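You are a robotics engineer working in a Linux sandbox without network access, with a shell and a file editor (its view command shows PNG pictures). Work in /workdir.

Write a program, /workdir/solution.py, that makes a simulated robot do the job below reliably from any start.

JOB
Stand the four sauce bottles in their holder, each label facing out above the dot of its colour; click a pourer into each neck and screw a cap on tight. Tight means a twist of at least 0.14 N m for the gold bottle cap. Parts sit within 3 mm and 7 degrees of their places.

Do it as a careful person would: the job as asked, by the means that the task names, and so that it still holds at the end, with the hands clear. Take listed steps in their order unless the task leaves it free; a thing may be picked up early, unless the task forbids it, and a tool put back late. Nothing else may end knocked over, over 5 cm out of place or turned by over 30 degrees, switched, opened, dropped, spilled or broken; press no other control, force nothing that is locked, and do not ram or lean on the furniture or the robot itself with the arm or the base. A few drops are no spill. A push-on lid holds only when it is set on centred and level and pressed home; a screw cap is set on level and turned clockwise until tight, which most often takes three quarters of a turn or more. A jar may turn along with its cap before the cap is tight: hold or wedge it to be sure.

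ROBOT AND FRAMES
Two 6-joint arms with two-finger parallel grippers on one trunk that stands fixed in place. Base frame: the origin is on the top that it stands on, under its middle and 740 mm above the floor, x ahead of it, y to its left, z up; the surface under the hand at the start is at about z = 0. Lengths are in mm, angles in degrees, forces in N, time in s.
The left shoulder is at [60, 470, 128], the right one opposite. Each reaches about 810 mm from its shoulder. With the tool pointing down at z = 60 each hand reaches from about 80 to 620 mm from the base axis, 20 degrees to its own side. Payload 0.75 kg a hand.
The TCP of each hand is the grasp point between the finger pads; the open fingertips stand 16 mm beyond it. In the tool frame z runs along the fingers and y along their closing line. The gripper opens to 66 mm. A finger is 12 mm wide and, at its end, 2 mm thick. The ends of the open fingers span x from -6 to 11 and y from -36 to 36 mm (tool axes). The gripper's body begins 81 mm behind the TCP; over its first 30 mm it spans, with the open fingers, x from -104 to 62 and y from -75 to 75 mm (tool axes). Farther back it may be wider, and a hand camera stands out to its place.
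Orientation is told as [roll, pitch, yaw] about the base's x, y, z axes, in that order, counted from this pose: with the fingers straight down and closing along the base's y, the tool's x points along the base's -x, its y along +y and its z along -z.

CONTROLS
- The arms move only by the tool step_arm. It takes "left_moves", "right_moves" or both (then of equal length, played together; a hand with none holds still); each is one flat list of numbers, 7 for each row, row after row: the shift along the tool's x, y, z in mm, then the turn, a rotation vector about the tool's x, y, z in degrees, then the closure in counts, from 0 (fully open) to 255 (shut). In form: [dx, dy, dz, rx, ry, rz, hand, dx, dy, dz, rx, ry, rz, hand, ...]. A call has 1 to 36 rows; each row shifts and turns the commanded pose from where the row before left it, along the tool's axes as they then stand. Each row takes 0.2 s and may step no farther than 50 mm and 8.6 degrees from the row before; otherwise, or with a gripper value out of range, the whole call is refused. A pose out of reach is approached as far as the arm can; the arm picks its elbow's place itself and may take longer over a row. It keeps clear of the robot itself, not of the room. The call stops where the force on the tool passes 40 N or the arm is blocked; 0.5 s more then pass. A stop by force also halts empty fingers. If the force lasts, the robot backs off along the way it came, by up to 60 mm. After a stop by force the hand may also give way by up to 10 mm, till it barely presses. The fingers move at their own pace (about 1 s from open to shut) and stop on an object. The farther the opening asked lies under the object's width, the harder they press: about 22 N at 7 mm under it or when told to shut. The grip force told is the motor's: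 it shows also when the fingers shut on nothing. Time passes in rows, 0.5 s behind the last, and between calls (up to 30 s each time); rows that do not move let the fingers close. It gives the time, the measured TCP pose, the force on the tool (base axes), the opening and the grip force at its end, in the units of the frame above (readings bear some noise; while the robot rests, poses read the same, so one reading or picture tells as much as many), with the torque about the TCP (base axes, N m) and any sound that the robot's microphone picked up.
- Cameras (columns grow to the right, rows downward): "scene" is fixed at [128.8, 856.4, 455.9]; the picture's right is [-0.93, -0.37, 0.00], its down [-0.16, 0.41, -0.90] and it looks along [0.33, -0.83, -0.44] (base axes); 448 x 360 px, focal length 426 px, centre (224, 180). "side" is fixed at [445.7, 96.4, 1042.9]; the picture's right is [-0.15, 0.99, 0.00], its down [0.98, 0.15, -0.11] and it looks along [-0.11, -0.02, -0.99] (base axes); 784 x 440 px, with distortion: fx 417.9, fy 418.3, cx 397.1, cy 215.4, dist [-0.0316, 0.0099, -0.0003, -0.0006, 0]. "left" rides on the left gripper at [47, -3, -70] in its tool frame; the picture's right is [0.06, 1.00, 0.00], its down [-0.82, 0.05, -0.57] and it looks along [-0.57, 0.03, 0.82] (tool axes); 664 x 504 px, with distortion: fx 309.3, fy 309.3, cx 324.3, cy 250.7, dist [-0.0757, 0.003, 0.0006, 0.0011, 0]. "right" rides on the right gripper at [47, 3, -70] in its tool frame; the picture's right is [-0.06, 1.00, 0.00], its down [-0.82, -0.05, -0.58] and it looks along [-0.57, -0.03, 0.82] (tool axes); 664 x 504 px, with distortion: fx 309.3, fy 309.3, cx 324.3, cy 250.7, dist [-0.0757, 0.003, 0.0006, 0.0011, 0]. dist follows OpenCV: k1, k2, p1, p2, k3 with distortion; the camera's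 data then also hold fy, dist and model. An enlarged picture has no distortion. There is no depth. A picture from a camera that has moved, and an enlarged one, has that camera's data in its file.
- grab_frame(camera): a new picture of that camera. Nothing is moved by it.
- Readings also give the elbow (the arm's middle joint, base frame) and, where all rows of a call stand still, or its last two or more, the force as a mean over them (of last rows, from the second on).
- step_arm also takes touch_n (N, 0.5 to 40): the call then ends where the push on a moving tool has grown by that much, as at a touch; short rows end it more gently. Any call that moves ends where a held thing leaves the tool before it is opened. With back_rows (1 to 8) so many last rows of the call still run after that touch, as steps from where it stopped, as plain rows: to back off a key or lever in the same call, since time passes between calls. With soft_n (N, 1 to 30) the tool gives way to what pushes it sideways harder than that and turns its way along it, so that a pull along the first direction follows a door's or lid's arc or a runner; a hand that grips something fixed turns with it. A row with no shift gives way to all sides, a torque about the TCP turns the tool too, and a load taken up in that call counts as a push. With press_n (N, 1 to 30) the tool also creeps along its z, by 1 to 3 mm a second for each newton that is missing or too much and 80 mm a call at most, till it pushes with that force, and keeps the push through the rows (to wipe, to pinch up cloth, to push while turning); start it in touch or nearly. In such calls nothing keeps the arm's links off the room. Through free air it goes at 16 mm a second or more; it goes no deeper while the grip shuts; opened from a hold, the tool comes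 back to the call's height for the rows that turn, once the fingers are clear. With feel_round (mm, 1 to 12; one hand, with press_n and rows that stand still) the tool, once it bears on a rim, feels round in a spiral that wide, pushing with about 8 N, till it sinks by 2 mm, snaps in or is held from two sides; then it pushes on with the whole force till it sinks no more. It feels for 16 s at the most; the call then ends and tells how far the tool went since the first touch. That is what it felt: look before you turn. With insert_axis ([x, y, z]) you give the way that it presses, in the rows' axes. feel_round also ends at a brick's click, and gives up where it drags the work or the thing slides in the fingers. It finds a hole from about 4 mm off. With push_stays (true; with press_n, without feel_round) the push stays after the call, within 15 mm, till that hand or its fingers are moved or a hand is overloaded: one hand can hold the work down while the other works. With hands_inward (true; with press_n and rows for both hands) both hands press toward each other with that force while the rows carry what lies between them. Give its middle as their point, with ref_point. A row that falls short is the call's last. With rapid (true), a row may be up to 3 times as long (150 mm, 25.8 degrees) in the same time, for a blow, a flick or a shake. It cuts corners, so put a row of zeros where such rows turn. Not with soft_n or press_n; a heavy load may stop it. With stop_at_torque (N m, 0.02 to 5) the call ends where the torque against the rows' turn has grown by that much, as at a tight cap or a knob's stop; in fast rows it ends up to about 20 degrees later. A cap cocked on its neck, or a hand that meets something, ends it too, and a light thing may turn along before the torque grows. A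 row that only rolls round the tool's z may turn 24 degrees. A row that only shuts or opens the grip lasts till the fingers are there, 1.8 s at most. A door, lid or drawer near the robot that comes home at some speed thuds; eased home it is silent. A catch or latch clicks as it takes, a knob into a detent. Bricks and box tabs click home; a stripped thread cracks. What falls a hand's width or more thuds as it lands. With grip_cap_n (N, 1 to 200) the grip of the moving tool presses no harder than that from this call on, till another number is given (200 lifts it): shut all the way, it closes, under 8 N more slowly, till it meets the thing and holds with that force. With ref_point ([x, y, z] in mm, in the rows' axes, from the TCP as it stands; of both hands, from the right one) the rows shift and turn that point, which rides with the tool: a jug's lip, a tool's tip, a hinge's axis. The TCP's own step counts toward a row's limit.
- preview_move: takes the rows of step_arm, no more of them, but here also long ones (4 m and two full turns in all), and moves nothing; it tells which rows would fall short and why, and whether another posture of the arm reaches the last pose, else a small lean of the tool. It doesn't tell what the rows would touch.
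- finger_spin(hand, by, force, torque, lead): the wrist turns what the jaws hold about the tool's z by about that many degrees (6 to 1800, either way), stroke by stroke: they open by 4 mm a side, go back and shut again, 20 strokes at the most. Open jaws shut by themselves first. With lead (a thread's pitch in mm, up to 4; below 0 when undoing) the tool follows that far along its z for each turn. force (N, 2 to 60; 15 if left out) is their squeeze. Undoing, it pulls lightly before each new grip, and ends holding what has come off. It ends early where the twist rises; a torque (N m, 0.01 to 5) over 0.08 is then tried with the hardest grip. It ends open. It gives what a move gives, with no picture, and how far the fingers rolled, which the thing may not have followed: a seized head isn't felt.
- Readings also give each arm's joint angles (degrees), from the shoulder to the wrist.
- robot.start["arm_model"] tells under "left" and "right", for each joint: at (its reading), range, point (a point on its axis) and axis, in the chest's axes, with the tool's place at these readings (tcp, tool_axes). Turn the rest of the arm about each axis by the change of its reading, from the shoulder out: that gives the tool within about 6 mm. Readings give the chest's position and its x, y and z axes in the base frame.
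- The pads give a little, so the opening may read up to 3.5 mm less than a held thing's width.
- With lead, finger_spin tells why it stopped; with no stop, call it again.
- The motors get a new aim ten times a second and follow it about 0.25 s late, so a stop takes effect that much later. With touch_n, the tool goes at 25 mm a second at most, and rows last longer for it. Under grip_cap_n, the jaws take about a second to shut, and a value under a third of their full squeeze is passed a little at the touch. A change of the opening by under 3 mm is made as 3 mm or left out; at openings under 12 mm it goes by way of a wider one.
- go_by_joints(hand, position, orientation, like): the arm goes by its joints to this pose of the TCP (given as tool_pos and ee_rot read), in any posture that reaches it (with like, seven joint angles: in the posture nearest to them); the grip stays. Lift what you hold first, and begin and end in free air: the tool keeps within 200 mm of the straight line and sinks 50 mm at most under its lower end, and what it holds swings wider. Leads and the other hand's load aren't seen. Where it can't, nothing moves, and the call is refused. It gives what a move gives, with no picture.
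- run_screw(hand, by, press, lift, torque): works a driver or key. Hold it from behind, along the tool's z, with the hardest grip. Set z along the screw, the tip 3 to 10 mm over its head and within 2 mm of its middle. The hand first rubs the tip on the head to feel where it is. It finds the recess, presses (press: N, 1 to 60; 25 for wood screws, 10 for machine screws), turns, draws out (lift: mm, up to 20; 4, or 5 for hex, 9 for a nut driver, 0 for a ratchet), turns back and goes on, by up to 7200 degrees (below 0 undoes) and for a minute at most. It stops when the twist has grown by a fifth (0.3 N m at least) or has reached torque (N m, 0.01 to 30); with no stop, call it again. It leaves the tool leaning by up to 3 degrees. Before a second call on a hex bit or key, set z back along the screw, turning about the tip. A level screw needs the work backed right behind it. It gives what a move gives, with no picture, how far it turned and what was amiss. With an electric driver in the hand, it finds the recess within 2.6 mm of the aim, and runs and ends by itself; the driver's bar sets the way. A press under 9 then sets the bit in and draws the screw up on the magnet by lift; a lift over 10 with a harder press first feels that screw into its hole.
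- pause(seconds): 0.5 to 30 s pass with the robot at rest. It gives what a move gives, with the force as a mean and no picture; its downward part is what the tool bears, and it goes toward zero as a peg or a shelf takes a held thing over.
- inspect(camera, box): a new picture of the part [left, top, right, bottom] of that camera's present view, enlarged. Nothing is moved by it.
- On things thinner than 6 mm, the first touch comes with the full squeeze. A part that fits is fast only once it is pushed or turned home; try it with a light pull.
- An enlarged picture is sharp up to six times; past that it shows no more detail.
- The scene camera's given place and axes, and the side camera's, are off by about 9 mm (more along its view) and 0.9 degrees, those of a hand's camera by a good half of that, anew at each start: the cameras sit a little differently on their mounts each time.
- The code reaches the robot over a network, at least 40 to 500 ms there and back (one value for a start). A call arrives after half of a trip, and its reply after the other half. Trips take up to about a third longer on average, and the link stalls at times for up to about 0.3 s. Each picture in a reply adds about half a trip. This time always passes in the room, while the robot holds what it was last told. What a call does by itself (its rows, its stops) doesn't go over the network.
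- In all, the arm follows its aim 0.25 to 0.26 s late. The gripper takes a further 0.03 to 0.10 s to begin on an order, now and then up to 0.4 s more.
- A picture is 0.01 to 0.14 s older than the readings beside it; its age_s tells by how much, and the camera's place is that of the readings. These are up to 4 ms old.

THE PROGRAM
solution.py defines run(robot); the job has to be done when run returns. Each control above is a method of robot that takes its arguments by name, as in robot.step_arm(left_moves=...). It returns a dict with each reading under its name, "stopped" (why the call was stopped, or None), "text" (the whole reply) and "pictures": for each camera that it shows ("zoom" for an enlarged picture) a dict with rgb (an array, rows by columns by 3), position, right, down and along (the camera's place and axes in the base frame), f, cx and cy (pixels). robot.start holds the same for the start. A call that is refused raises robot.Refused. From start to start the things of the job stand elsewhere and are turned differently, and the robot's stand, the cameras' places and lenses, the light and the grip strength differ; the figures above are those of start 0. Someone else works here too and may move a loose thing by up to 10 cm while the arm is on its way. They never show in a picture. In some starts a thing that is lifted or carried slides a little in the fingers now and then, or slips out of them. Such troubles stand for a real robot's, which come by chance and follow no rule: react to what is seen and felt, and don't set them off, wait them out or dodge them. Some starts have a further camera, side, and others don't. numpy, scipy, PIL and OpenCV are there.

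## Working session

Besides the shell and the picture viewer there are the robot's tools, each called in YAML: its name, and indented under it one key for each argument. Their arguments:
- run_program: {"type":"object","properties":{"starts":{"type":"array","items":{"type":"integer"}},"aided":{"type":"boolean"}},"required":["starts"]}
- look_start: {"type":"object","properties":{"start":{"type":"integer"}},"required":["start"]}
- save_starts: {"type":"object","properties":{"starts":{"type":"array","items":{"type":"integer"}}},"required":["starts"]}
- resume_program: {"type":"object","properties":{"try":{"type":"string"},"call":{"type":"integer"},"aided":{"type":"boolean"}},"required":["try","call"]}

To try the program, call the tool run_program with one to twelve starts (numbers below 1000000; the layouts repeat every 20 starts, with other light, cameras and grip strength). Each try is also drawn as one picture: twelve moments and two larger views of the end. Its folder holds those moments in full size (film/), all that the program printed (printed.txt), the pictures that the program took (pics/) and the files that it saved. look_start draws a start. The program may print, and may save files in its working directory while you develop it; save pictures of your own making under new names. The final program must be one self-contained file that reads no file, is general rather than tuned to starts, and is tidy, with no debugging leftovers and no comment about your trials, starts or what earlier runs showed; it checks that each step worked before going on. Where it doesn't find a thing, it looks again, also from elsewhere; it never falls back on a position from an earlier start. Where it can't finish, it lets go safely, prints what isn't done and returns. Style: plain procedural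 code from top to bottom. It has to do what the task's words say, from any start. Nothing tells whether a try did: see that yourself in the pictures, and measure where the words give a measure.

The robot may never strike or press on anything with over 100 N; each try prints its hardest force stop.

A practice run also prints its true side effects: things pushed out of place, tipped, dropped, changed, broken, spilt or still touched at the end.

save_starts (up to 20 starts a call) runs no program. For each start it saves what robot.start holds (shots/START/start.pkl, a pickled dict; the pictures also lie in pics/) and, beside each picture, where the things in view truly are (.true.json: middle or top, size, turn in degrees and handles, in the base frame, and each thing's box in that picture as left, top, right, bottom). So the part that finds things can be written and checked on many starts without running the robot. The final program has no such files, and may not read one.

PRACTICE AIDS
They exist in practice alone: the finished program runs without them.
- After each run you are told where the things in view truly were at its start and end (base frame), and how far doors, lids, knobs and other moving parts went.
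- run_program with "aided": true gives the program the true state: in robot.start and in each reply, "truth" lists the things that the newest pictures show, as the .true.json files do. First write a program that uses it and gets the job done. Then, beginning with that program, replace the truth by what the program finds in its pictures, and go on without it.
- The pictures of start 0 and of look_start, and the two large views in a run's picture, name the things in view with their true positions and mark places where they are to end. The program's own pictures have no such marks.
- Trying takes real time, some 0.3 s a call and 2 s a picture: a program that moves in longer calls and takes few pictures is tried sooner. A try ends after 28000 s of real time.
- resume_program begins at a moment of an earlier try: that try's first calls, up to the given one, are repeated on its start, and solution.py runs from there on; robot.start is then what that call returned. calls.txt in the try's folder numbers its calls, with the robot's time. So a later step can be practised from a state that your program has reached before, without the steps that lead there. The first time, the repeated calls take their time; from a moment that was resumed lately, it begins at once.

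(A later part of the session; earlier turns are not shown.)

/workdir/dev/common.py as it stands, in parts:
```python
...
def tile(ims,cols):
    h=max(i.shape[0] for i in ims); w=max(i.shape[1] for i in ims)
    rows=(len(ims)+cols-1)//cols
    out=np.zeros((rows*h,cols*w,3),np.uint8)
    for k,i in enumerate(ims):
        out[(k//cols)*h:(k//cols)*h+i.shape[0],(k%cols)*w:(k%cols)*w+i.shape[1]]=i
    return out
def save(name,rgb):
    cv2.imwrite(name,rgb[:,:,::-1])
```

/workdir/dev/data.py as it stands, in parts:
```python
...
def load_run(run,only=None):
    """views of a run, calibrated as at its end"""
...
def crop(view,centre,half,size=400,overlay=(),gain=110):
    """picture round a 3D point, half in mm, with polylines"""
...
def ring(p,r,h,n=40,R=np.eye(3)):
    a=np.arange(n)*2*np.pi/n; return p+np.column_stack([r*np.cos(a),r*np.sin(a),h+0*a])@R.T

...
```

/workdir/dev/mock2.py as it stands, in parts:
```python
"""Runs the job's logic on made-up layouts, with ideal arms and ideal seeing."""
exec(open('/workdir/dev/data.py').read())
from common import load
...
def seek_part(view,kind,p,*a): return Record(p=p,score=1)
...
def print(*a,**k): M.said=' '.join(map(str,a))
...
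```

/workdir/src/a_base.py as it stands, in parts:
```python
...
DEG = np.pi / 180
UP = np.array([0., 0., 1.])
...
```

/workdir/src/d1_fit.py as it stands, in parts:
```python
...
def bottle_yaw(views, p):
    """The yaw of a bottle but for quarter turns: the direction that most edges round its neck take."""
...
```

```bash
cd /workdir; cat src/d1_fit.py; cat src/e_plan.py
```

```text
# ---------------------------------------------------------------- close looks

def contour(half, power, count):
    """Points round a circle (power 2) or a rounded square, with their outward directions."""
    angles = (np.arange(count) + .5) * 2 * np.pi / count
    rays = np.column_stack([np.cos(angles), np.sin(angles), 0 * angles])
    points = rays * half / (abs(rays) ** power).sum(1, keepdims=True) ** (1 / power)
    return points, unit(np.sign(rays) * abs(rays) ** (power - 1))


def circle(radius, height, count, look, eye=UP, least=-2., most=2.):
    """A level circle, or the part of it whose outward direction faces an eye by between least and most."""
    points, out = contour(radius, 2, count)
    facing = out @ unit(eye * [1, 1, 0])
    keep = (facing > least) & (facing < most)
    return points[keep] + UP * height, np.cross(UP, out[keep]), look


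def paler(inner, outer):
    return inner[..., 2] - outer[..., 2]


def deeper(inner, outer):
    return outer[..., 2] - inner[..., 2]


def yellower(inner, outer):
    return tints(outer)[1] - tints(inner)[1]


def shinier(inner, outer):
    return np.maximum(inner[..., 0] - outer[..., 0], yellower(inner, outer) / 2)


def dimmer(inner, outer):
    return np.log(outer[..., 1] / inner[..., 1])


def unlike(inner, outer):
    ratio = np.log(inner / outer)
    return np.linalg.norm(ratio - .9 * ratio.mean(-1, keepdims=True), axis=-1) * 1.5


PALE, DEEP, YELLOW, SHINY, DIM, UNLIKE = ((contrast, is_anything, is_anything) for contrast
                                          in (paler, deeper, yellower, shinier, dimmer, unlike))


def neck_outline(eye):
    return [circle(12.85, 104, 40, PALE), circle(9.45, 103, 30, DEEP), circle(16.15, 89.8, 40, PALE, eye, .1)]


def pourer_outline(eye):
    return [circle(13, 10.6, 36, PALE), circle(3.3, 23, 20, DEEP)]


def cap_outline(eye):
    return [circle(15.7, 32, 48, SHINY), circle(16.2, 0, 40, YELLOW, eye, 20 / (1 + np.hypot(*eye[:2])))]


def held_neck_outline(eye):
    return neck_outline(eye) + [circle(16.15, 85.9, 40, PALE, eye, .4)]


def held_pourer_outline(eye):
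    return [circle(13, 8.8, 56, UNLIKE, eye, .15), circle(3.38, 23, 28, DIM)]


def held_cap_outline(eye):
    return [circle(15.7, 31.7, 48, YELLOW, eye, most=-.2), circle(15.8, 31.7, 32, SHINY, eye, 0),
            circle(16.3, 0, 48, YELLOW, eye, .3)]


OUTLINES = {'bottle': neck_outline, 'pourer': pourer_outline, 'cap': cap_outline}
HELD_OUTLINES = {'bottle': held_neck_outline, 'pourer': held_pourer_outline, 'cap': held_cap_outline}
# How well an outline has to match to prove a part, and to follow one that is known to be there.
CLEAR_MATCH = {'bottle': .38, 'pourer': .7, 'cap': .55}
LEAST_MATCH = {'bottle': .24, 'pourer': .4, 'cap': .42}


def shows(view, points):
    return np.isfinite(sample(view.rgb, project(view, np.atleast_2d(points))[None])).all()


def shrunk(view, p):
    """The view scaled down, if need be, to three pixels for a mm at p."""
    factor = 3 * np.linalg.norm(p - view.p) / view.f[0]
    if factor > .8:
        return view
    rgb = cv2.resize(view.rgb, None, fx=factor, fy=factor, interpolation=cv2.INTER_AREA)
    return Record(**{**vars(view), 'rgb': rgb, 'f': view.f * factor, 'centre': (view.centre + .5) * factor - .5})


def match(view, outline, places, R):
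    """How well an outline lies on the view's edges at each of these places, from 0 to 1."""
    middle, scores = places.mean(0), []
    for points, tangents, (contrast, inside, outside) in outline(R.T @ (view.p - middle)):
        if len(points):
            normal = edge_frames(view, middle + points @ R.T, tangents @ R.T)[2]
            pixels = project(view, places[:, None] + points @ R.T)
            inner, outer = sample(view.rgb, pixels - 1.5 * normal), sample(view.rgb, pixels + 1.5 * normal)
            scores.append(np.clip(contrast(inner, outer) / .25, -.5, 1) * inside(inner) * outside(outer))
    return np.nan_to_num(np.hstack(scores)).mean(1)


def seek_outline(view, outline, p, R, reach, spread):
    """Seek an outline within reach of a pose, along the pose's axes, and fit it there."""
    step = max(1., np.linalg.norm(view.p - p) / 260)
    places = p + np.array(list(product(*(np.arange(-(size // step), size // step + 1) * step for size in reach)))) @ R.T
    fit = fit_outline(view, outline, places[match(view, outline, places, R).argmax()], R, spread, (3, 2, 2))
    if fit:
        fit.score = match(view, outline, fit.p[None], fit.R)[0]
    return fit


def seek_part(view, kind, p, reach, rise=0.):
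    """The fit of an upright part within reach of a place and within rise of its height, or None."""
    view = shrunk(view, p + UP * SHAPES[kind][-1][3])
    fit = seek_outline(view, OUTLINES[kind], p, np.eye(3), (reach, reach, rise * (rise > 3)), [3, 3, rise, 0, 0, 0])
    return fit if fit and fit.score > LEAST_MATCH[kind] else None


def seek_held(view, kind, pivot, R, foot, reach):
    """The fit of a held part that may have slid by up to reach or, if a bottle, swung about the closing line; or None.

    R has its z along the part and its y along the closing line; foot is told in these axes from the pivot.
    """
    def outline(eye):
        return [(foot + points, tangents, look) for points, tangents, look in HELD_OUTLINES[kind](eye - foot)]

    top = pivot + R @ (foot + UP * SHAPES[kind][-1][3])
    if unit(view.p - top) @ R[:, 2] < .25 or not shows(view, top):
        return None
    view = shrunk(view, top)
    best = seek_outline(view, outline, pivot, R, (4, 1, reach), [3, .7, 3, 0, .003, 0])
    least = max(best.score + .15 if best else 0, .55)
    for tilt in np.r_[-9:0, 1:10] * 4 * DEG if kind == 'bottle' and least < .78 else ():
        fit = seek_outline(view, outline, pivot, R @ about_y(tilt), (5, 0, reach), [3, .7, 3, 0, .03, 0])
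        if fit and fit.score > least:
            best, least = fit, fit.score
    return best if best and best.score > .4 else None


def bottle_yaw(views, p):
    """The yaw of a bottle but for quarter turns: the direction that most edges round its neck take."""
    x, y = stencil(64, .5)
    yaws, counts = np.arange(180) * .5 * DEG, np.zeros(180)
    for view in views:
        plan = np.log(sample(view.rgb, project(view, p + np.dstack([x, y, 72 + 0 * x]))))
        slope_x, slope_y = np.nan_to_num(np.gradient(cv2.GaussianBlur(plan, (0, 0), 1.2), axis=(0, 1)))
        eye, keep, angle = view.p - p, np.hypot(x, y) < 30, np.arctan2(slope_y, slope_x)
        for height, radius in ((88, 16.5), (96, 15), (104, 14)):
            scale = (eye[2] - 72) / (eye[2] - height)
            keep &= np.hypot(x - eye[0] * (1 - scale), y - eye[1] * (1 - scale)) > radius * scale
        level = abs(np.cos(angle - np.arctan2(y - eye[1], x - eye[0])[..., None])) > .12
        weight = np.minimum(np.hypot(slope_x, slope_y), .08) ** 2 * keep[..., None] * level
        counts += np.bincount(np.round(angle / yaws[1]).astype(int).ravel() % 180, weight.ravel(), 180)
    return yaws[(np.exp(20 * np.cos(4 * (yaws[:, None] - yaws))) @ counts).argmax()]


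# ---------------------------------------------------------------- planning grips

# For each kind: the fingertips' height above its foot, its place along the tool's x, the openings that tell it is held,
# the opening to come down with, and how far above the grip the first and the last look are taken.
HOLDS = {'bottle': Record(height=50, ahead=3., widths=(38, 48), opening=57, far=110, near=62),
         'cap': Record(height=13, ahead=1., widths=(27.5, 36.5), opening=52, far=110, near=32),
         'pourer': Record(height=14, ahead=2.5, widths=(8, 17), opening=34, far=110, near=28),
         'fallen bottle': Record(height=15, ahead=3., widths=(38, 58), opening=62, far=110, near=45),
         'fallen cap': Record(height=10.5, ahead=3., widths=(27.5, 40), opening=54, far=110, near=35),
         'fallen pourer': Record(height=6.5, ahead=3., widths=(14, 30), opening=44, far=110, near=30),
         'holder': Record(height=16, ahead=3., widths=(25, 34), opening=46, far=130, near=40),
         'filled holder': Record(height=62, ahead=3., widths=(38, 50), opening=62, far=150, near=100)}
LEANS = np.array(sorted(range(-49, 50, 7), key=abs)) * DEG
# The height of each part's foot when it is in its place.
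SEATS = {'bottle': POCKET_FLOOR, 'pourer': 105., 'cap': 100.}
UPRIGHT_REACH = 550.


def make_grip(kind, lean=0., quarter=0, along=0.):
    """A way to hold a thing, told as the pose of its foot in the tool's axes."""
    hold, R = HOLDS[kind], downward(quarter * np.pi / 2, lean)
    return Record(p=[hold.ahead, 0, 11] - R.T @ [along, 0, hold.height * (1 + abs(np.sin(lean)) / 5) + 5], R=R.T)


def hand_pose(grip, p, yaw):
    """Where the tool is when the thing that it holds stands at p, turned by yaw."""
    R = about_z(yaw) @ grip.R.T
    return p - R @ grip.p, R


def way_down(arm, grip, p, yaw, back=0.):
    """Readings from travelling height down to back short of a grip, or None if that is out of reach."""
    at, R = hand_pose(grip, p, yaw)
    if joints_for(arm, at, R) is None:
        return None
    end = at - R[:, 2] * back
    lowest = (end + np.vstack([hand_points(66), load_points(arm)]) @ R.T)[:, 2].min()
    return straight(arm, end + UP * max(TRAVEL_HEIGHT - lowest, 1), end, R, 28 * DEG)


def rate_grip(job, arm, kind, grip, p, yaw, spare):
    """What it costs to have the hand at this grip; infinite if it cannot be there."""
    at, R = hand_pose(grip, p, yaw)
    q, hold, floor = joints_for(arm, at, R), HOLDS[kind], (at + HAND_BODY @ R.T)[:, 2].min() - 10
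    if q is None or floor < 1 or abs(q[5]) > JOINT_HIGH[5] - 8 * DEG or joints_for(arm, at + UP * 25, R) is None:
        return np.inf
    ways = way_down(arm, grip, p, yaw), way_down(arm, grip, p, yaw, hold.far)
    if ways[0] is None or ways[1] is None:
        return np.inf
    approach = subdivide([ways[1][-1], q], 3 * DEG)
    room = min(room_along(job, arm, [*ways[0], *approach], hold.opening, spare), room_along(job, arm, ways[1], 66, spare), floor,
               gap_to(make_thing('shoulder', arm.shoulder * [1, 1, 0]), at + HAND_FLANKS @ R.T).min() - 34)
    limits = np.minimum(q - JOINT_LOW, JOINT_HIGH - q)[[0, 2, 4]].min()
    failures = sum(abs(q - old).max() < 20 * DEG for old in arm.failed)
    return np.inf if room < 1 else 60 / min(room, 30) + abs(q[5]) / 2 + 6 / (1 + limits / DEG) + 4 * failures


def best_yaw(job, arm, kind, grip, p, spare):
    return min((rate_grip(job, arm, kind, grip, p, yaw, spare), yaw) for yaw in ALL_ROUND)


def ways_to_pick(job, arm, thing, lean):
    """The ways for an arm to take a thing with this lean, the cheapest first."""
    if apart(thing.p, arm.shoulder) > 610 + WRIST_TO_TCP * abs(np.sin(lean)):
        return []
    quarters, yaws = ([0], ALL_ROUND) if thing.round else (range(0, 4, 1 if thing.kind == 'bottle' else 2), [thing.yaw])
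    ways = [Record(arm=arm, thing=thing, grip=make_grip(thing.kind, lean, quarter), yaw=yaw)
            for quarter, yaw in product(quarters, yaws)]
    for way in ways:
        way.cost = rate_grip(job, arm, thing.kind, way.grip, thing.p, way.yaw, [thing])
    return sorted((way for way in ways if way.cost < np.inf), key=lambda way: way.cost)


def slack(arm, points):
    """How far places lie inside the part of the table over which the arm can point straight down."""
    x, y = np.moveaxis((points - arm.shoulder - arm.foot_error)[..., :2], -1, 0)
    distance, waist = np.hypot(x, y), abs(np.arctan2(y, x) - arm.joint_errors[0])
    return np.min([UPRIGHT_REACH - distance, (JOINT_HIGH[0] - waist) * distance, distance - 190], 0)


def slot_place(job, slot, kind):
    return job.holder.p + heading(job.holder.yaw) * slot.x + UP * SEATS[kind]


def holder_slack(job):
    """How far the least reachable slot lies inside an arm's upright reach."""
    return min(max(slack(arm, slot_place(job, slot, 'cap')) for arm in job.arms) for slot in job.slots)


def arms_for(job, slot):
    """The arms that can work at a slot, leaving out one that is at full stretch if the other is not."""
    slacks = np.array([slack(arm, slot_place(job, slot, 'cap')) for arm in job.arms])
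    return [arm for arm, own in zip(job.arms, slacks) if own >= min(slacks.max(), 20)]


def plan_direct(job, thing, slot):
    """The cheapest way to take a part from straight above and bring it to a slot, or None."""
    ways = [way for arm in arms_for(job, slot) for way in ways_to_pick(job, arm, thing, 0.)]
    if thing.kind == 'bottle':
        for way in ways:
            way.cost += rate_grip(job, way.arm, 'bottle', way.grip, slot_place(job, slot, 'bottle'), job.holder.yaw, [thing]) / 3
    return min((way for way in ways if way.cost < np.inf), key=lambda way: way.cost, default=None)


def free_spots(job, thing, takers, keep_clear=()):
    """Clear places on the table for a thing, in reach of one of the takers, and how far from ideal each is."""
    spots = GRID[::5, ::5].reshape(-1, 3)
    gaps = np.min([gap_to(other, spots + UP * 10) for other in (*job.things, *keep_clear) if other is not thing], 0)
    slacks = np.max([slack(taker, spots) for taker in takers], 0)
    keep = (gaps > 42) & (slacks > 0) & (spots[:, 0] > 130) & (spots[:, 0] < 500) & (abs(spots[:, 1]) < 420)
    return spots[keep], (2 * np.maximum(75 - gaps, 0) + np.maximum(25 - slacks, 0))[keep]


def plan_spot(job, arm, thing, grip, spots, flaws, cramped=False):
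    """The best of these spots to set a thing down on with this grip, and its yaw there; or None.

    With cramped, more spots are tried and less room will do.
    """
    widest, stride, limit = (80 * DEG, 2, 16) if cramped else (72 * DEG, 4, 9)
    distances = np.linalg.norm((spots - arm.shoulder)[:, :2], axis=1)
    span = 580 + WRIST_TO_TCP * np.hypot(*grip.R[2, :2])
    flaws = flaws + np.maximum(distances - span + 60, 0) + np.linalg.norm(spots - thing.p, axis=1) / 10
    order = [k for k in np.argsort(flaws) if distances[k] < span and abs(bearing(spots[k] - arm.shoulder)) < widest]
    for k in order[:60:stride]:
        cost, yaw = best_yaw(job, arm, thing.kind, grip, spots[k], [thing])
        if cost < limit:
            return spots[k], yaw
    return None


def plan_relay(job, thing, takers, keep_clear):
    """A way to take a thing, and a spot and yaw to set it down at for one of the takers."""
    spots, flaws = free_spots(job, thing, takers, keep_clear)
    elsewhere = np.linalg.norm(spots - thing.p, axis=1) > 35
    ways = [(way.cost + 7 * abs(lean), way) for lean, arm in product(LEANS, job.arms)
            for way in ways_to_pick(job, arm, thing, lean)[:1]]
    for cramped, (_, way) in product((False, True), sorted(ways, key=lambda item: item[0])):
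        found = plan_spot(job, way.arm, thing, way.grip, spots[elsewhere], flaws[elsewhere], cramped)
        if found:
            return way, *found
    return None


def swung(grip, thing):
    """The grip on a fallen part, told for when it is swung so far toward upright that it settles nearer to it."""
    angle = min(thing.tilt, 90 if thing.upright == 'bottle' else 70) * DEG
    shape, rest = SHAPES[thing.upright], thing.tilt * DEG - angle
    R, height = grip.R @ about_y(angle), shape[-1][3] / 2 * abs(np.cos(rest)) + shape[0][0] * np.sin(rest)
    return Record(p=grip.p + grip.R[:, 2] * thing.height - R[:, 2] * height, R=R)


def plan_raising(job, thing):
    """A way to take a fallen part, and the grip, spot and yaw to put it down with; or None.

    Where no hand can swing it up as it lies, it is first laid where one can.
    """
    spots, flaws = free_spots(job, thing, job.arms)
    ways = sorted((way for lean, arm in product(LEANS, job.arms) for way in ways_to_pick(job, arm, thing, lean)[:2]),
                  key=lambda way: way.cost)
    for way in ways:
        grip = swung(way.grip, thing)
        found = grip.R[2, 2] < -.64 and plan_spot(job, way.arm, thing, grip, spots, flaws)
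        if found:
            return way, grip, *found
    leaning = make_grip(thing.kind, 42 * DEG)
    for k, yaw in product(np.argsort(flaws + np.linalg.norm(spots - thing.p, axis=1) / 10)[:200:8], ALL_ROUND):
        if min(rate_grip(job, taker, thing.kind, leaning, spots[k], yaw, [thing]) for taker in job.arms) < 12:
            for way in ways[:4]:
                if rate_grip(job, way.arm, thing.kind, way.grip, spots[k], yaw, [thing]) < 9:
                    return way, way.grip, spots[k], yaw
    return None


def holder_stations(holder, shift, turned):
    """The holder at a few points of a move."""
    return [make_thing('holder', holder.p + shift * share, holder.yaw + turned * share) for share in (.2, .4, .6, .8, 1)]


def plan_holder(job):
    """Where the holder should stand so that a hand can turn over each slot, as near as may be to where it is.

    Gives the holder at a few points of its way there, or nothing if it may stay.
    """
    holder = job.holder
    moves = np.array(list(product(np.arange(-140, 141, 5), np.arange(-140, 141, 5), np.arange(-45, 46, 3) * DEG)))
    along = np.column_stack([np.cos(holder.yaw + moves[:, 2]), np.sin(holder.yaw + moves[:, 2]), 0 * moves[:, 2]])
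    slots = (holder.p + moves * [1, 1, 0])[:, None] + along[:, None] * np.array(POCKETS)[:, None]
    fixed = [thing for thing in job.things if thing.kind in ('post', 'leaflet')]
    slacks = np.min([np.max([slack(arm, slots) for arm in job.arms], 0)]
                    + [gap_to(thing, slots.reshape(-1, 3) + UP * height).reshape(-1, 4) - need
                       for thing in fixed for height, need in ((20, 35), (215, 100))], (0, 2))
    size = np.hypot(np.hypot(*moves.T[:2]) / 45, moves[:, 2] / (27 * DEG))
    if slacks[size.argmin()] > 7:
        return []
    costs = size + 2 * np.maximum(size - 1, 0) + np.maximum(22 - slacks, 0) / 15 + 100 * (slacks < 12)
    best = (np.inf,)
    for k in np.argsort(costs)[:400]:
        way = holder_stations(holder, moves[k] * [1, 1, 0], moves[k, 2])
        best = min(best, (costs[k] + .4 * len(in_the_way(job, way)), k, way))
    return best[2]


def in_the_way(job, way):
    """The loose parts that the holder would brush on its way."""
    return [thing for thing in job.things if thing.kind in SEATS
            and room_for(thing.p[None] + 10 * UP, way) < SHAPES[thing.kind][0][0] * 1.3 + 4
            and room_for(thing.p[None] + 10 * UP, way) < gap_to(job.holder, thing.p[None] + 10 * UP)[0] - 1]


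def plan_holder_grip(job, goal):
    """A way to take the holder by a wall between two pockets, or by a bottle, and bring it to its goal; or None."""
    holder, filled, ways = job.holder, [slot.x for slot in job.slots if slot.parts], []
    holder.kind, quarters, places = ('filled holder', (0, 2), filled) if filled else ('holder', (1, 3), (0, -74, 74))
    moving = [holder] + [thing for thing in job.things if on_holder(job, thing)]
    for arm, lean, quarter, along in product(job.arms, LEANS[:7], quarters, places):
        grip = make_grip(holder.kind, lean, quarter, along)
        cost = sum(rate_grip(job, arm, holder.kind, grip, at.p, at.yaw, spare) for at, spare in ((holder, [holder]), (goal, moving)))
        rolls = [inverse(arm, *hand_pose(grip, at.p, at.yaw))[5] for at in (holder, goal)]
        if cost < np.inf and abs(rolls[0] - rolls[1]) < np.pi:
            ways.append(Record(arm=arm, thing=holder, grip=grip, yaw=holder.yaw, cost=cost + abs(lean) * 20 + abs(along) / 15))
    return min(ways, key=lambda way: way.cost, default=None)


def plan_return(job):
    """A way to bring the holder back to where it stood, or as near to there as a hand gets, and its stations."""
    shift, turned = (job.home.p - job.holder.p) * [1, 1, 0], wrap(job.home.yaw - job.holder.yaw)
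    for share in (1, .75, .5):
        stations = holder_stations(job.holder, shift * share, turned * share)
        way = plan_holder_grip(job, stations[-1])
        if way:
            return way, stations
    raise Trouble('no way was found to put the holder back')
```

```bash
cd /workdir; cat dev/data.py; cat src/b_pic.py | head -150; ls runs/034_start220; ls runs/034_start220/pics | head -40
```

```text
import sys,glob,json,pickle,os,re
sys.path.insert(0,'/workdir/dev')
for f in sorted(glob.glob('/workdir/src/*.py')): exec(compile(open(f).read(),f,'exec'))
from common import tile,save
np.set_printoptions(precision=2,suppress=True,linewidth=220)
def note(*a): pass
KINDS = {'holder': 'holder', 'sauce bottle': 'bottle', 'pourer': 'pourer', 'cap': 'cap', 'leaflet': 'leaflet'}
def true_things(truth, shift=0):
    out = []
    for t in truth or []:
        kind = [v for k, v in KINDS.items() if t['name'].endswith(k)]
        if not kind: continue
        th = make_thing(kind[0], np.r_[t['centre'][:2], t['foot_top_z'][0]] + shift, t['yaw'] * DEG); th.name = t['name']; th.tilt = t['tilt']; th.raw=t
        if th.kind == 'leaflet': th.yaw += np.pi / 2; th.p -= heading(th.yaw) * 96
        out.append(th)
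    return out
def read_picture(f):
    j=json.load(open(f[:-4]+'.json')); j['rgb']=cv2.imread(f)[:,:,::-1].copy()
    for k in ('position','right','down','along'): j[k]=np.array(j[k],float)
    return j
def load_run(run,only=None):
    """views of a run, calibrated as at its end"""
    d=f'/workdir/runs/{run}/'; job=pickle.load(open(d+'ck_end.pkl','rb')); C=pickle.load(open(d+'calls.pkl','rb'))
    fs=[f for f in sorted(glob.glob(d+'pics/*.png'),key=lambda f:int(os.path.basename(f).split('_')[0])) if not os.path.basename(f).startswith('000')]
    P=[c for c in C if c[1] in ('grab_frame','inspect')]; fs=fs[len(fs)-len(P):]
    arms={a.name:a for a in job.arms}; views=[]; k=0
    for c in C:
        if 'left_tool_pos' in c[3]:
            for a in job.arms: take_readings(a,c[3])
        if c[1] in ('grab_frame','inspect'):
            f=fs[k]; k+=1
            if c[2]['camera'] not in arms or (only is not None and c[0] not in only): continue
            v=make_view(arms[c[2]['camera']],read_picture(f)); v.n=c[0]; v.file=f; v.zoom=c[1]=='inspect'; v.width=v.arm.width; v.kw=c[2]
            v.truth=true_things(c[3].get('truth'),getattr(job,'shift',0)); views.append(v)
    return job,views
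def crop(view,centre,half,size=400,overlay=(),gain=110):
    """picture round a 3D point, half in mm, with polylines"""
    c=project(view,centre); s=size/2/(half*view.f[0]/np.linalg.norm(centre-view.p))
    M=np.array([[s,0,size/2-s*c[0]],[0,s,size/2-s*c[1]]]); raw=cv2.imread(view.file)[:,:,::-1] if hasattr(view,'file') else np.clip(view.rgb*gain,0,255).astype('u1')
    im=cv2.warpAffine(np.ascontiguousarray(raw),M,(size,size),flags=cv2.INTER_CUBIC)
    for pts,col in overlay:
        px=project(view,pts) if pts.shape[-1]==3 else pts
        for u in px*s+M[:,2]:
            if np.isfinite(u).all() and abs(u).max()<5000: cv2.circle(im,(int(u[0]*16),int(u[1]*16)),20,col,-1,cv2.LINE_AA,4)
    return im
def ring(p,r,h,n=40,R=np.eye(3)):
    a=np.arange(n)*2*np.pi/n; return p+np.column_stack([r*np.cos(a),r*np.sin(a),h+0*a])@R.T

def cached(run):
    f=f'/tmp/cache_{run}.pkl'
    return load_run(run)
RUNS=lambda pat:[os.path.basename(d) for d in sorted(glob.glob('/workdir/runs/'+pat))]

# ---------------------------------------------------------------- pictures

def camera_axes(picture):
    u, _, vt = np.linalg.svd(np.column_stack([picture['right'], picture['down'], picture['along']]))
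    return u @ vt


def make_view(arm, picture):
    """A hand camera's picture, with colours relative to the table's."""
    view = Record(arm=arm, q=arm.q.copy(), f=np.array([picture['f'], picture.get('fy', picture['f'])]),
                  centre=np.array([picture['cx'], picture['cy']]) - .5,
                  dist=np.array(picture.get('dist', np.zeros(5)), float))
    rgb = cv2.GaussianBlur(picture['rgb'].astype('f4'), (0, 0), .7) + 8
    red, blue = tints(rgb)
    if arm.table is None:
        green = (red < -.06) & (blue < -.05) & (blue > -.45) & (rgb[..., 1] > 45)
        arm.table = np.array([np.median(red[green]), 0, np.median(blue[green])], 'f4')
    table = np.hypot(red - arm.table[0], blue - arm.table[2]) < .08
    level = np.median(rgb[..., 1][table]) if table.mean() > .02 else np.median(rgb[..., 1])
    view.rgb = rgb / (level * np.exp(arm.table))
    place_view(view)
    return view


def place_view(view):
    p, R = tool_pose(view.arm, view.q)
    view.p, view.R = p + R @ view.arm.mount[0], R @ view.arm.mount[1]


def tints(rgb):
    return np.log(rgb[..., 0] / rgb[..., 1]), np.log(rgb[..., 2] / rgb[..., 1])


def to_pixels(view, local):
    """Pixels of points that are given in the camera's axes."""
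    depth = np.maximum(local[..., 2], 1e-3)
    x, y = local[..., 0] / depth, local[..., 1] / depth
    r2 = np.minimum(x * x + y * y, 4)
    k1, k2, p1, p2, k3 = view.dist
    radial = 1 + r2 * (k1 + r2 * (k2 + r2 * k3))
    bent = [x * radial + 2 * p1 * x * y + p2 * (r2 + 2 * x * x), y * radial + p1 * (r2 + 2 * y * y) + 2 * p2 * x * y]
    return np.stack(bent, -1) * view.f + view.centre


def project(view, points):
    return to_pixels(view, (points - view.p) @ view.R)


def sample(image, pixels):
    """The image at a two-dimensional array of pixels; NaN outside."""
    return cv2.remap(image, np.clip(pixels, -9, 9999).astype('f4'), None, cv2.INTER_LINEAR,
                     borderMode=cv2.BORDER_CONSTANT, borderValue=(np.nan,) * 3)


def is_table(rgb):
    return (np.hypot(*tints(rgb)) < .13) & (rgb[..., 1] > .4) & (rgb[..., 1] < 1.5)


def is_wood(rgb):
    red, blue = tints(rgb)
    return (red > .22) & (red < .95) & (blue > -.7) & (blue < 0) & (rgb[..., 1] > .2)


def is_white(rgb):
    red, blue = tints(rgb)
    return (red > .05) & (red < .5) & (blue > .03) & (blue < .5) & (rgb[..., 1] > 1.1)


def is_gold(rgb):
    red, blue = tints(rgb)
    return (red > .05) & (blue < -.3)


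def is_anything(rgb):
    return rgb[..., 1] > 0


def is_dark(rgb):
    return rgb[..., 1] < .8


def redder(inner, outer):
    return inner[..., 0] - inner[..., 1] - outer[..., 0] + outer[..., 1]


def brighter(inner, outer):
    return inner[..., 1] - outer[..., 1]


def darker(inner, outer):
    return outer[..., 1] - inner[..., 1]


# ---------------------------------------------------------------- fitting outlines

def line(start, end, count, look):
    """Outline points along a line; seen from the camera, the inside lies on its left."""
    start, end = np.array(start, float), np.array(end, float)
    points = start + np.outer(.06 + .88 * (np.arange(count) + .5) / count, end - start)
    return points, np.tile(unit(end - start), (count, 1)), look


def edge_frames(view, points, tangents):
    pixels = project(view, points)
    along = unit(project(view, points + tangents) - pixels)
    return pixels, along, np.column_stack([-along[:, 1], along[:, 0]])


def find_edges(view, points, tangents, look, width):
    """Seek an edge within width pixels of each point; gives its pixel (NaN if none) and normal.

    look holds a measure of the contrast across the edge and a test for either side.
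    """
    contrast, inside, outside = look
    pixels, along, normal = edge_frames(view, points, tangents)
    steps = np.arange(-width - 2, width + 2.1, .5)
    across = pixels[:, None] + normal[:, None] * steps[:, None]
    profile = sum(sample(view.rgb, across + along[:, None] * k) for k in (-1, 0, 1)) / 3
    fall = contrast(profile[:, 2:-4], profile[:, 4:-2])
    before, here, after = fall[:, :-2], fall[:, 1:-1], fall[:, 2:]
    good = (here >= before) & (here >= after) & (here > .04) & inside(profile[:, :-8]) & outside(profile[:, 8:])
    pick = np.arange(len(points)), np.where(good, here, 0).argmax(1)
    shift = steps[4:-4][pick[1]] + .25 * (before - after)[pick] / ((before - 2 * here + after)[pick] - 1e-9)
    return pixels + normal * np.where(good[pick], shift, np.nan)[:, None], normal


def fit_outline(view, outline, p, R, spread, widths):
    """Move a model from the pose p, R until its outline lies on the view's edges.

    spread tells how far it may shift and turn along its own axes. Gives None if too little is seen.
    """
    x, prior = np.zeros(6), np.diag(1 / np.maximum(spread, 1e-5) ** 2)
    for width in widths:
        at, axes = p + R @ x[:3], R @ turn(x[3:])
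        parts = [part for part in outline(axes.T @ (view.p - at)) if len(part[0])]
        found = [find_edges(view, at + a @ axes.T, t @ axes.T, look, width) for a, t, look in parts]
        points, pixels, normal = (np.vstack(items) for items in (list(zip(*parts))[0], *zip(*found)))
        seen = np.isfinite(pixels[:, 0])
        if seen.sum() < 8:
            return None
        points, pixels, normal = points[seen], pixels[seen], normal[seen]

        def misses(x):
            return ((project(view, p + (x[:3] + points @ turn(x[3:]).T) @ R.T) - pixels) * normal).sum(1)

        for _ in range(4):
            miss = misses(x)
            slope = np.array([misses(x + step) - miss for step in np.eye(6) * 1e-4]).T * 1e4
            weighted = slope.T * 4 / (1 + (6 * miss / width) ** 2)
calls.pkl
calls.txt
ck_105.pkl
ck_108.pkl
ck_125.pkl
ck_146.pkl
ck_176.pkl
ck_179.pkl
ck_226.pkl
ck_281.pkl
ck_329.pkl
ck_377.pkl
ck_44.pkl
ck_447.pkl
ck_466.pkl
ck_488.pkl
ck_504.pkl
ck_546.pkl
ck_564.pkl
ck_606.pkl
ck_624.pkl
ck_665.pkl
ck_668.pkl
ck_82.pkl
ck_end.pkl
film
film.png
pics
printed.txt
say.txt
solution.py
000_left.json
000_left.png
000_right.json
000_right.png
000_scene.json
000_scene.png
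000_side.json
000_side.png
006_left.json
006_left.png
009_left.json
009_left.png
011_left.json
011_left.png
014_left.json
014_left.png
016_left.json
016_left.png
019_left.json
019_left.png
022_right.json
022_right.png
025_right.json
025_right.png
027_right.json
027_right.png
030_right.json
030_right.png
032_right.json
032_right.png
035_right.json
035_right.png
038_right.json
038_right.png
040_right.json
040_right.png
043_right.json
043_right.png
046_right.json
046_right.png
```

```bash
cd /workdir; cat src/a_base.py; cat dev/watch.py; cat dev/spy.py
```

```text
"""Stand four sauce bottles in their holder, click a pourer into each neck and screw a cap on.

Lengths are in mm and angles in radians. A pose is a position and a rotation matrix.
"""
from contextlib import suppress
from itertools import permutations, product
from types import SimpleNamespace as Record

import cv2
import numpy as np
from scipy.optimize import least_squares
from scipy.spatial.transform import Rotation

DEG = np.pi / 180
UP = np.array([0., 0., 1.])


class Trouble(Exception):
    """A step did not work out."""


class Lost(Trouble):
    """A thing is no longer where it was last seen."""


# ---------------------------------------------------------------- geometry

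def about_z(angle):
    c, s = np.cos(angle), np.sin(angle)
    return np.array([[c, -s, 0], [s, c, 0], [0, 0, 1]])


def about_y(angle):
    c, s = np.cos(angle), np.sin(angle)
    return np.array([[c, 0, s], [0, 1, 0], [-s, 0, c]])


def turn(vector):
    return cv2.Rodrigues(np.array(vector, float))[0]


def turn_vector(R):
    return Rotation.from_matrix(R).as_rotvec()


def unit(vector):
    return vector / np.maximum(np.linalg.norm(vector, axis=-1, keepdims=True), 1e-9)


def swing(start, end):
    """The smallest rotation that takes one direction into another."""
    axis = np.cross(start, end)
    return turn(unit(axis) * np.arctan2(np.linalg.norm(axis), start @ end))


def wrap(angle, period=2 * np.pi):
    return (angle + period / 2) % period - period / 2


def heading(angle):
    return np.array([np.cos(angle), np.sin(angle), 0.])


def bearing(vector):
    return np.arctan2(vector[1], vector[0])


def apart(a, b):
    """Distance seen from above."""
    return np.hypot(a[0] - b[0], a[1] - b[1])


def downward(yaw, lean=0.):
    """Tool axes: fingers down, camera side toward yaw, leaning about the closing line."""
    return about_z(yaw) @ about_y(lean) @ np.diag([1., -1., -1.])


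# ---------------------------------------------------------------- arm model

UPPER_ARM = np.array([59.55, 0., 300.])
FOREARM = 300.
WRIST_TO_TCP = 199.8
STRAIGHT = np.arctan2(UPPER_ARM[0], UPPER_ARM[2])
JOINT_LOW = np.array([-74.5, -95, 31, -120, 20, -168]) * DEG
JOINT_HIGH = np.array([74.5, 66, 165, 120, 122, 168]) * DEG
WAIST_OUTWARD = 64 * DEG
READ_AXES = np.diag([-1., 1., -1.])


def forward(arm, q):
    """Tool pose for waist, shoulder, elbow, forearm roll, wrist pitch and wrist roll."""
    upper = about_z(q[0]) @ about_y(q[1])
    fore = upper @ about_y(q[2])
    R = fore @ about_z(q[3]) @ about_y(q[4]) @ about_z(q[5])
    return arm.shoulder + upper @ UPPER_ARM + fore[:, 2] * FOREARM + R[:, 2] * WRIST_TO_TCP, R


def inverse(arm, p, R):
    """Joint angles for a tool pose; the elbow is straight where the pose is too far."""
    wrist = p - R[:, 2] * WRIST_TO_TCP - arm.shoulder
    upper = np.linalg.norm(UPPER_ARM)
    bend = np.arccos(np.clip((wrist @ wrist - upper ** 2 - FOREARM ** 2) / (2 * upper * FOREARM), -1, 1))
    lift = (np.arctan2(np.hypot(wrist[0], wrist[1]), wrist[2]) - STRAIGHT
            - np.arctan2(FOREARM * np.sin(bend), upper + FOREARM * np.cos(bend)))
    rest = (about_z(bearing(wrist)) @ about_y(lift + bend + STRAIGHT)).T @ R
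    return np.array([bearing(wrist), lift, bend + STRAIGHT, np.arctan2(rest[1, 2], rest[0, 2]),
                     np.arccos(np.clip(rest[2, 2], -1, 1)), np.arctan2(rest[2, 1], -rest[2, 0])])


def tool_pose(arm, q=None):
    """The true pose of the tool, now or at the readings q."""
    p, R = forward(arm, (arm.q if q is None else q) + arm.joint_errors)
    return p + arm.foot_error, R


def joints_for(arm, p, R):
    """The readings at which the tool truly has this pose, or None if it is out of reach."""
    q = inverse(arm, p - arm.foot_error, R) - arm.joint_errors
    return q if (q > JOINT_LOW).all() and (q < JOINT_HIGH).all() and q[0] * arm.side < WAIST_OUTWARD else None


def read_pose(reply, name):
    R = Rotation.from_euler('xyz', reply[name + '_ee_rot'], degrees=True).as_matrix() @ READ_AXES
    return np.array(reply[name + '_tool_pos'], float), R


def make_arm(robot, name, side):
    arm = Record(robot=robot, name=name, shoulder=np.array([60., 470. * side, 128.]), side=side,
                 joint_errors=np.zeros(6), foot_error=np.zeros(3), command=None, extra_lag=np.zeros((2, 6)),
                 opening=66., load=None, widths=(0, 0), table=None, failed=[])
    take_readings(arm, robot.start)
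    p, R = read_pose(robot.start, name)
    picture = robot.start['pictures'][name]
    arm.given_mount = R.T @ (picture['position'] - p), R.T @ camera_axes(picture)
    arm.mount = arm.given_mount
    return arm


def take_readings(arm, reply):
    arm.q = inverse(arm, *read_pose(reply, arm.name))
    arm.width = reply[arm.name + '_grip_width']
    return reply


# ---- logging only: compares the program's own estimates with the truth
KINDS = {'holder': 'holder', 'sauce bottle': 'bottle', 'pourer': 'pourer', 'cap': 'cap', 'leaflet': 'leaflet'}
W = Record(job=None, shift=np.zeros(3))
def truth_near(kind, p):
    kind = kind.replace('fallen ', '')
    c = [t for t in SPY[0].truth or [] if any(t['name'].endswith(k) and v == kind for k, v in KINDS.items())]
    if not c: return None
    def foot(t): return np.r_[t['centre'][:2], t['foot_top_z'][0]] + W.shift
    t = min(c, key=lambda t: np.linalg.norm(foot(t) - p))
    return Record(p=foot(t), yaw=t['yaw'] * DEG, tilt=t['tilt'], name=t['name'])
def versus(kind, p, yaw=None):
    t = truth_near(kind, p)
    if t is None: return ''
    return 'err %s tilt %s' % ((p - t.p).round(1), t.tilt) + ('' if yaw is None or kind in ('cap', 'pourer') else ' dyaw %.0f' % (wrap(yaw - t.yaw) / DEG))
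def watch(name, before=None, after=None):
    f = globals()[name]
    def g(*a, **k):
        if before: before(*a, **k)
        r = f(*a, **k)
        if after: after(r, *a, **k)
        return r
    globals()[name] = g
    for key, value in STEPS.items():
        if value is f: STEPS[key] = g
def after_survey(r, job):
    h = [t for c in SPY[0].calls for t in c[3].get('truth') or [] if t['name'].endswith('holder')]
    if h: W.shift = job.shift = job.holder.p - np.r_[h[0]['centre'][:2], 0]
    note('survey', job.holder.p, job.holder.yaw / DEG, 'shift', W.shift)
watch('survey', after=after_survey)
watch('take_stock', after=lambda r, job, views: note('stock', ' '.join('%s(%.0f,%.0f)' % (t.kind[0] if t.kind[0] != 'f' else 'F' + t.kind[7], *t.p[:2]) for t in job.things if t.kind not in ('post', 'shoulder'))))
watch('tell_rest', after=lambda r, *a: setattr(W, 'score', round(float(r[0]), 2)))
watch('fit_silhouettes', after=lambda r, *a: setattr(W, 'score', round(float(r[0].max()), 2)))
watch('examine', after=lambda r, job, kind, p: note('EXAMINE', kind, p, '->', r and (r.kind, r.p, getattr(r, 'tilt', 0), 'yaw %.0f' % (r.yaw / DEG)), W.score, versus(kind, (r.p if r else p), 0)))
watch('raise_part', before=lambda job, way, grip, spot, yaw: note('RAISE', way.thing.kind, way.thing.tilt, 'swing' if grip is not way.grip else 'relay', 'lean after %.0f' % (np.arccos(-grip.R[2, 2]) / DEG), spot, yaw / DEG))
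watch('read_dots', after=lambda r, job, views: note('dots', job.holder.yaw / DEG, [s.colour for s in job.slots]))
watch('read_label', after=lambda r, job, b: note('label', b.p, b.faces, b.tint, versus('bottle', b.p, b.yaw)))
watch('pick_up', before=lambda job, w: note('PICK', w.thing.kind, w.arm.name, w.thing.p, 'lean %.0f cost %.0f' % (np.arcsin(np.hypot(*w.grip.R[2, :2])) / DEG, w.cost)))
def after_back(r, job):
    T = {id(t): t for t in SPY[0].truth or []}.values()
    note('BACK', job.holder.p - job.home.p, [(t['tilt'], t['yaw']) for t in T if t['name'].endswith('bottle')], [t['yaw'] for t in T if t['name'].endswith('holder')])
watch('put_holder_back', after=after_back)
watch('seek_part', after=lambda r, view, kind, p, reach, rise=0: kind == 'cap' and reach == 5 and not rise and note('  cap', r and (r.p - p, r.score)))
watch('set_down', before=lambda job, arm, spot, yaw: note('SET DOWN', spot))
watch('seek_outline', after=lambda r, *a: setattr(W, 'score', r and round(float(r.score), 2)))
watch('fit_outline', after=lambda r, *a: setattr(W, 'count', r and (int(r.count), round(float(r.share), 2))))
watch('locate', after=lambda r, job, view, t, reach, rise=0: note('  locate', t.kind, t.p, W.count if t.kind == 'holder' else W.score, versus(t.kind, t.p, t.yaw)))
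watch('seek_held', after=lambda r, *a: setattr(W, 'score', r and round(float(r.score), 2)))
watch('measure_load', after=lambda r, arm, view: note('  in hand', arm.grip.p, 'lean %.1f' % (load_tilt(arm) / DEG), W.score, 'w', arm.width, 'at', load_pose(arm)[0], versus(arm.load.kind, *load_pose(arm))))
watch('trim', before=lambda *a: setattr(W, 'n', SPY[0].n), after=lambda r, *a: note('  trim', r, SPY[0].n - W.n))
watch('close_in', after=lambda r, arm, *a: note('  closed', arm.width, SPY[0].calls[-1][3][arm.name + '_grasp_force']))
watch('let_go', before=lambda arm, o, pushing=True: note('  let go at', load_pose(arm)[0] if hasattr(arm, 'grip') else '', SPY[0].calls[-1][3].get(arm.name + '_force')))
def after_step(r, arm, rows, **k):
    if r['stopped'] or r.get('heard') or k or (len(rows) == 4 and rows[0][5] == 2):
        note('  step', k, 'roll %.0f' % (arm.q[5] / DEG), 'foot', load_pose(arm)[0] if hasattr(arm, 'grip') else '', 'tq %.2f' % r[arm.name + '_ft_torque'][2], 'w', arm.width, brief(r)[:330])
watch('step', after=after_step)
def after_persist(ok, job, action, *a):
    if not ok: note('TROUBLE', job.troubles[-1], getattr(W, 'score', None), getattr(W, 'count', None))
    clock = [c[3]['clock'] for c in SPY[0].calls if 'clock' in c[3]]
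    note('== done', [len(s.done) for s in job.slots], 'clock', clock[-1] if clock else 0)
    checkpoint(job, '')
def before_persist(job, *a):
    if W.job is None and 'RESUME_AT' in globals():
        vars(job).update(vars(pickle.loads(base64.b64decode(RESUME_STATE)))); W.shift = getattr(job, 'shift', W.shift)
        for arm in job.arms: arm.robot = SPY[0]; take_readings(arm, SPY[0].start)
        globals()['get_bearings'] = lambda job: None
    W.job = SPY[0].job = job
watch('persist', before=before_persist, after=after_persist)
def guard(name):
    f = globals()[name]
    def g(*a, **k):
        try: return f(*a, **k)
        except Trouble: raise
        except Exception:
            note('ERROR', traceback.format_exc()); raise
    globals()[name] = g
for name in ('advance', 'get_bearings', 'bring_holder_in_reach', 'put_holder_back', 'park_both', 'look_over', 'free_hands'): guard(name)
if 'RESUME_FLAG' in globals(): get_bearings = lambda job: None
def state_of(job):
    c = Record(**{k: v for k, v in vars(job).items() if k != 'refused'}); robots = [a.robot for a in job.arms]
    for a in job.arms: a.robot = None
    s = pickle.dumps(c)
    for a, r in zip(job.arms, robots): a.robot = r
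    return s
def checkpoint(job, tag):
    last = [c for c in SPY[0].calls if 'left_tool_pos' in c[3]]
    if last: open('ck_%d.pkl' % last[-1][0], 'wb').write(state_of(job))
PATIENCE = 8
plain_run = run
def run(robot):
    spy = Spy(robot, globals().get('RESUME_AT', 0)); SPY.append(spy)
    if 'RESUME_AT' in globals(): spy.start = dict(robot.start, pictures={n: spy.grab_frame(camera=n)['pictures'][n] for n in ('left', 'right')})
    try:
        plain_run(spy)
    except Exception:
        note(traceback.format_exc()); print(traceback.format_exc())
    print('troubles:', W.job.troubles)
    dump(W.job)

import pickle, time, traceback, base64
T0 = time.time()
np.set_printoptions(precision=2, suppress=True, linewidth=200)
class Spy:
    def __init__(s, robot, first=0):
        s.r = robot; s.start = robot.start; s.Refused = robot.Refused; s.n = first; s.calls = []; s.truth = robot.start.get('truth'); s.job = None
    def __getattr__(s, name):
        def f(**kw):
            t0 = time.time(); r = getattr(s.r, name)(**kw); s.n += 1; r['wall'] = time.time() - t0
            if r.get('pictures'): s.truth = r.get('truth')
            st = {a.name: (None if a.command is None else a.command.copy(), a.extra_lag.copy()) for a in s.job.arms} if s.job else None
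            s.calls.append((s.n, name, kw, {k: v for k, v in r.items() if k not in ('pictures', 'scene', 'side', 'left', 'right')}, st))
            return r
        return f
SPY = []
def note(*a):
    def fmt(x):
        if isinstance(x, (float, np.floating)): return '%.2f' % x
        if isinstance(x, (list, tuple)): return '[' + ' '.join(fmt(y) for y in x) + ']'
        return str(x)
    open('say.txt', 'a').write('%d ' % (SPY[0].n if SPY else 0) + ' '.join(fmt(x) for x in a) + '\n')
def brief(reply):
    keep = [l for l in reply['text'].split('\n') if not any(l.startswith(k) for k in ('left_', 'right_', 'chest', 'clock', 'truth', 'left joints', 'right joints'))]
    return ' | '.join(keep)[:600]
def state_of(job):
    robots = [a.robot for a in job.arms]; views = job.views
    for a in job.arms: a.robot = None
    job.views = []
    s = pickle.dumps(job)
    for a, r in zip(job.arms, robots): a.robot = r
    job.views = views
    return s
def checkpoint(job, tag):
    SPY[0].pause(seconds=.5)
    open('ck_%d.pkl' % SPY[0].n, 'wb').write(state_of(job)); note('CHECKPOINT', tag)
def dump(job):
    pickle.dump(SPY[0].calls, open('calls.pkl', 'wb')); open('ck_end.pkl', 'wb').write(state_of(job))
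    note('real', time.time() - T0, 'cpu', time.process_time())
def begin(robot):
    first = globals().get('RESUME_AT', 0)
    spy = Spy(robot, first); SPY.append(spy)
    if first:
        job = pickle.loads(base64.b64decode(RESUME_STATE))
        for a in job.arms: a.robot = spy; take_readings(a, spy.start)
    else:
        job = Record(arms=[make_arm(spy, 'left', 1), make_arm(spy, 'right', -1)], views=[], things=[make_thing('post', (0, 0, 0))])
    spy.job = job
    return job
```

```bash
cd /workdir; cat > /tmp/v220.py <<'E'
exec(open('/workdir/dev/data.py').read())
job,views=load_run('034_start220',only=list(range(59,62))+[108,109]+list(range(173,181))+list(range(252,262)))
ims=[]
for v in views:
    t=[x for x in v.truth if x.kind=='bottle' and x.p[0]>600]
    p=t[0].p if t else np.array([663,256,0.])
    f=seek_part(v,'bottle',p,15)
    print(v.n,v.zoom,v.p.round(0),t and (t[0].p,round(t[0].yaw/DEG),t[0].tilt),f and (f.p.round(1),round(f.score,2)), 'yaw',round(bottle_yaw([v],p)/DEG))
    im=crop(v,p+UP*55,90,380,[(ring(p,12.85,104),(255,0,0))]); cv2.putText(im,str(v.n),(5,20),0,.7,(255,255,0),2); ims.append(im)
save(tile(ims,4),'a')
E
sed -n 1,30p dev/common.py; python3 /tmp/v220.py
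```

```text
import pickle, json, glob, numpy as np, cv2
def load(n):
    s=pickle.load(open(f'/workdir/shots/{n}/start.pkl','rb'))
    things=[]
    for f in sorted(glob.glob(f'/workdir/shots/{n}/pics/*.true.json')):
        for t in json.load(open(f))['things']:
            if not any(t['name']==u['name'] and t['centre']==u['centre'] for u in things):
                things.append(t)
    return s,things
def tile(ims,cols):
    h=max(i.shape[0] for i in ims); w=max(i.shape[1] for i in ims)
    rows=(len(ims)+cols-1)//cols
    out=np.zeros((rows*h,cols*w,3),np.uint8)
    for k,i in enumerate(ims):
        out[(k//cols)*h:(k//cols)*h+i.shape[0],(k%cols)*w:(k%cols)*w+i.shape[1]]=i
    return out
def save(name,rgb):
    cv2.imwrite(name,rgb[:,:,::-1])
61 True [451. 197. 265.] (array([663.01, 256.04,   0.  ]), -114, 0) (array([665. , 256.5,   0. ]), np.float32(0.85)) yaw 64
109 False [511. 333. 173.] (array([663.01, 256.04,   0.  ]), -114, 0) (array([668.9, 252.3,   0. ]), np.float32(0.54)) yaw 68
175 True [445. 254. 268.] (array([663.01, 256.04,   0.  ]), -114, 0) (array([665.4, 255.6,   0. ]), np.float32(0.81)) yaw 66
177 False [534. 367. 174.] (array([663.01, 256.04,   0.  ]), -114, 0) (array([668.1, 250.6,   0. ]), np.float32(0.58)) yaw 66
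180 True [559. 441. 267.] (array([663.01, 256.04,   0.  ]), -114, 0) (array([665.8, 249.7,   0. ]), np.float32(0.83)) yaw 65
253 False [ 341. -381.  401.] (array([663.01, 256.04,   0.  ]), -114, 0) None yaw 0
256 True [673. 432. 258.] (array([663.01, 256.04,   0.  ]), -114, 0) (array([661.6, 251.2,   0. ]), np.float32(0.92)) yaw 68
259 True [506. 315. 260.] (array([663.01, 256.04,   0.  ]), -114, 0) (array([664.7, 255. ,   0. ]), np.float32(0.9)) yaw 66
261 True [565. 121. 258.] (array([663.01, 256.04,   0.  ]), -114, 0) (array([663.1, 257.7,   0. ]), np.float32(0.83)) yaw 30Traceback (most recent call last):
  File "/tmp/v220.py", line 10, in <module>
    save(tile(ims,4),'a')
    ~~~~^^^^^^^^^^^^^^^^^
  File "/workdir/dev/common.py", line 18, in save
    cv2.imwrite(name,rgb[:,:,::-1])
                     ~~~^^^^^^^^^^
TypeError: string indices must be integers, not 'tuple'
```

```bash
cd /workdir; sed -i "s/save(tile(ims,4),'a')/save('view\/a.png',tile(ims,4))/" /tmp/v220.py; python3 /tmp/v220.py >/dev/null
```

```text
(no output)
```

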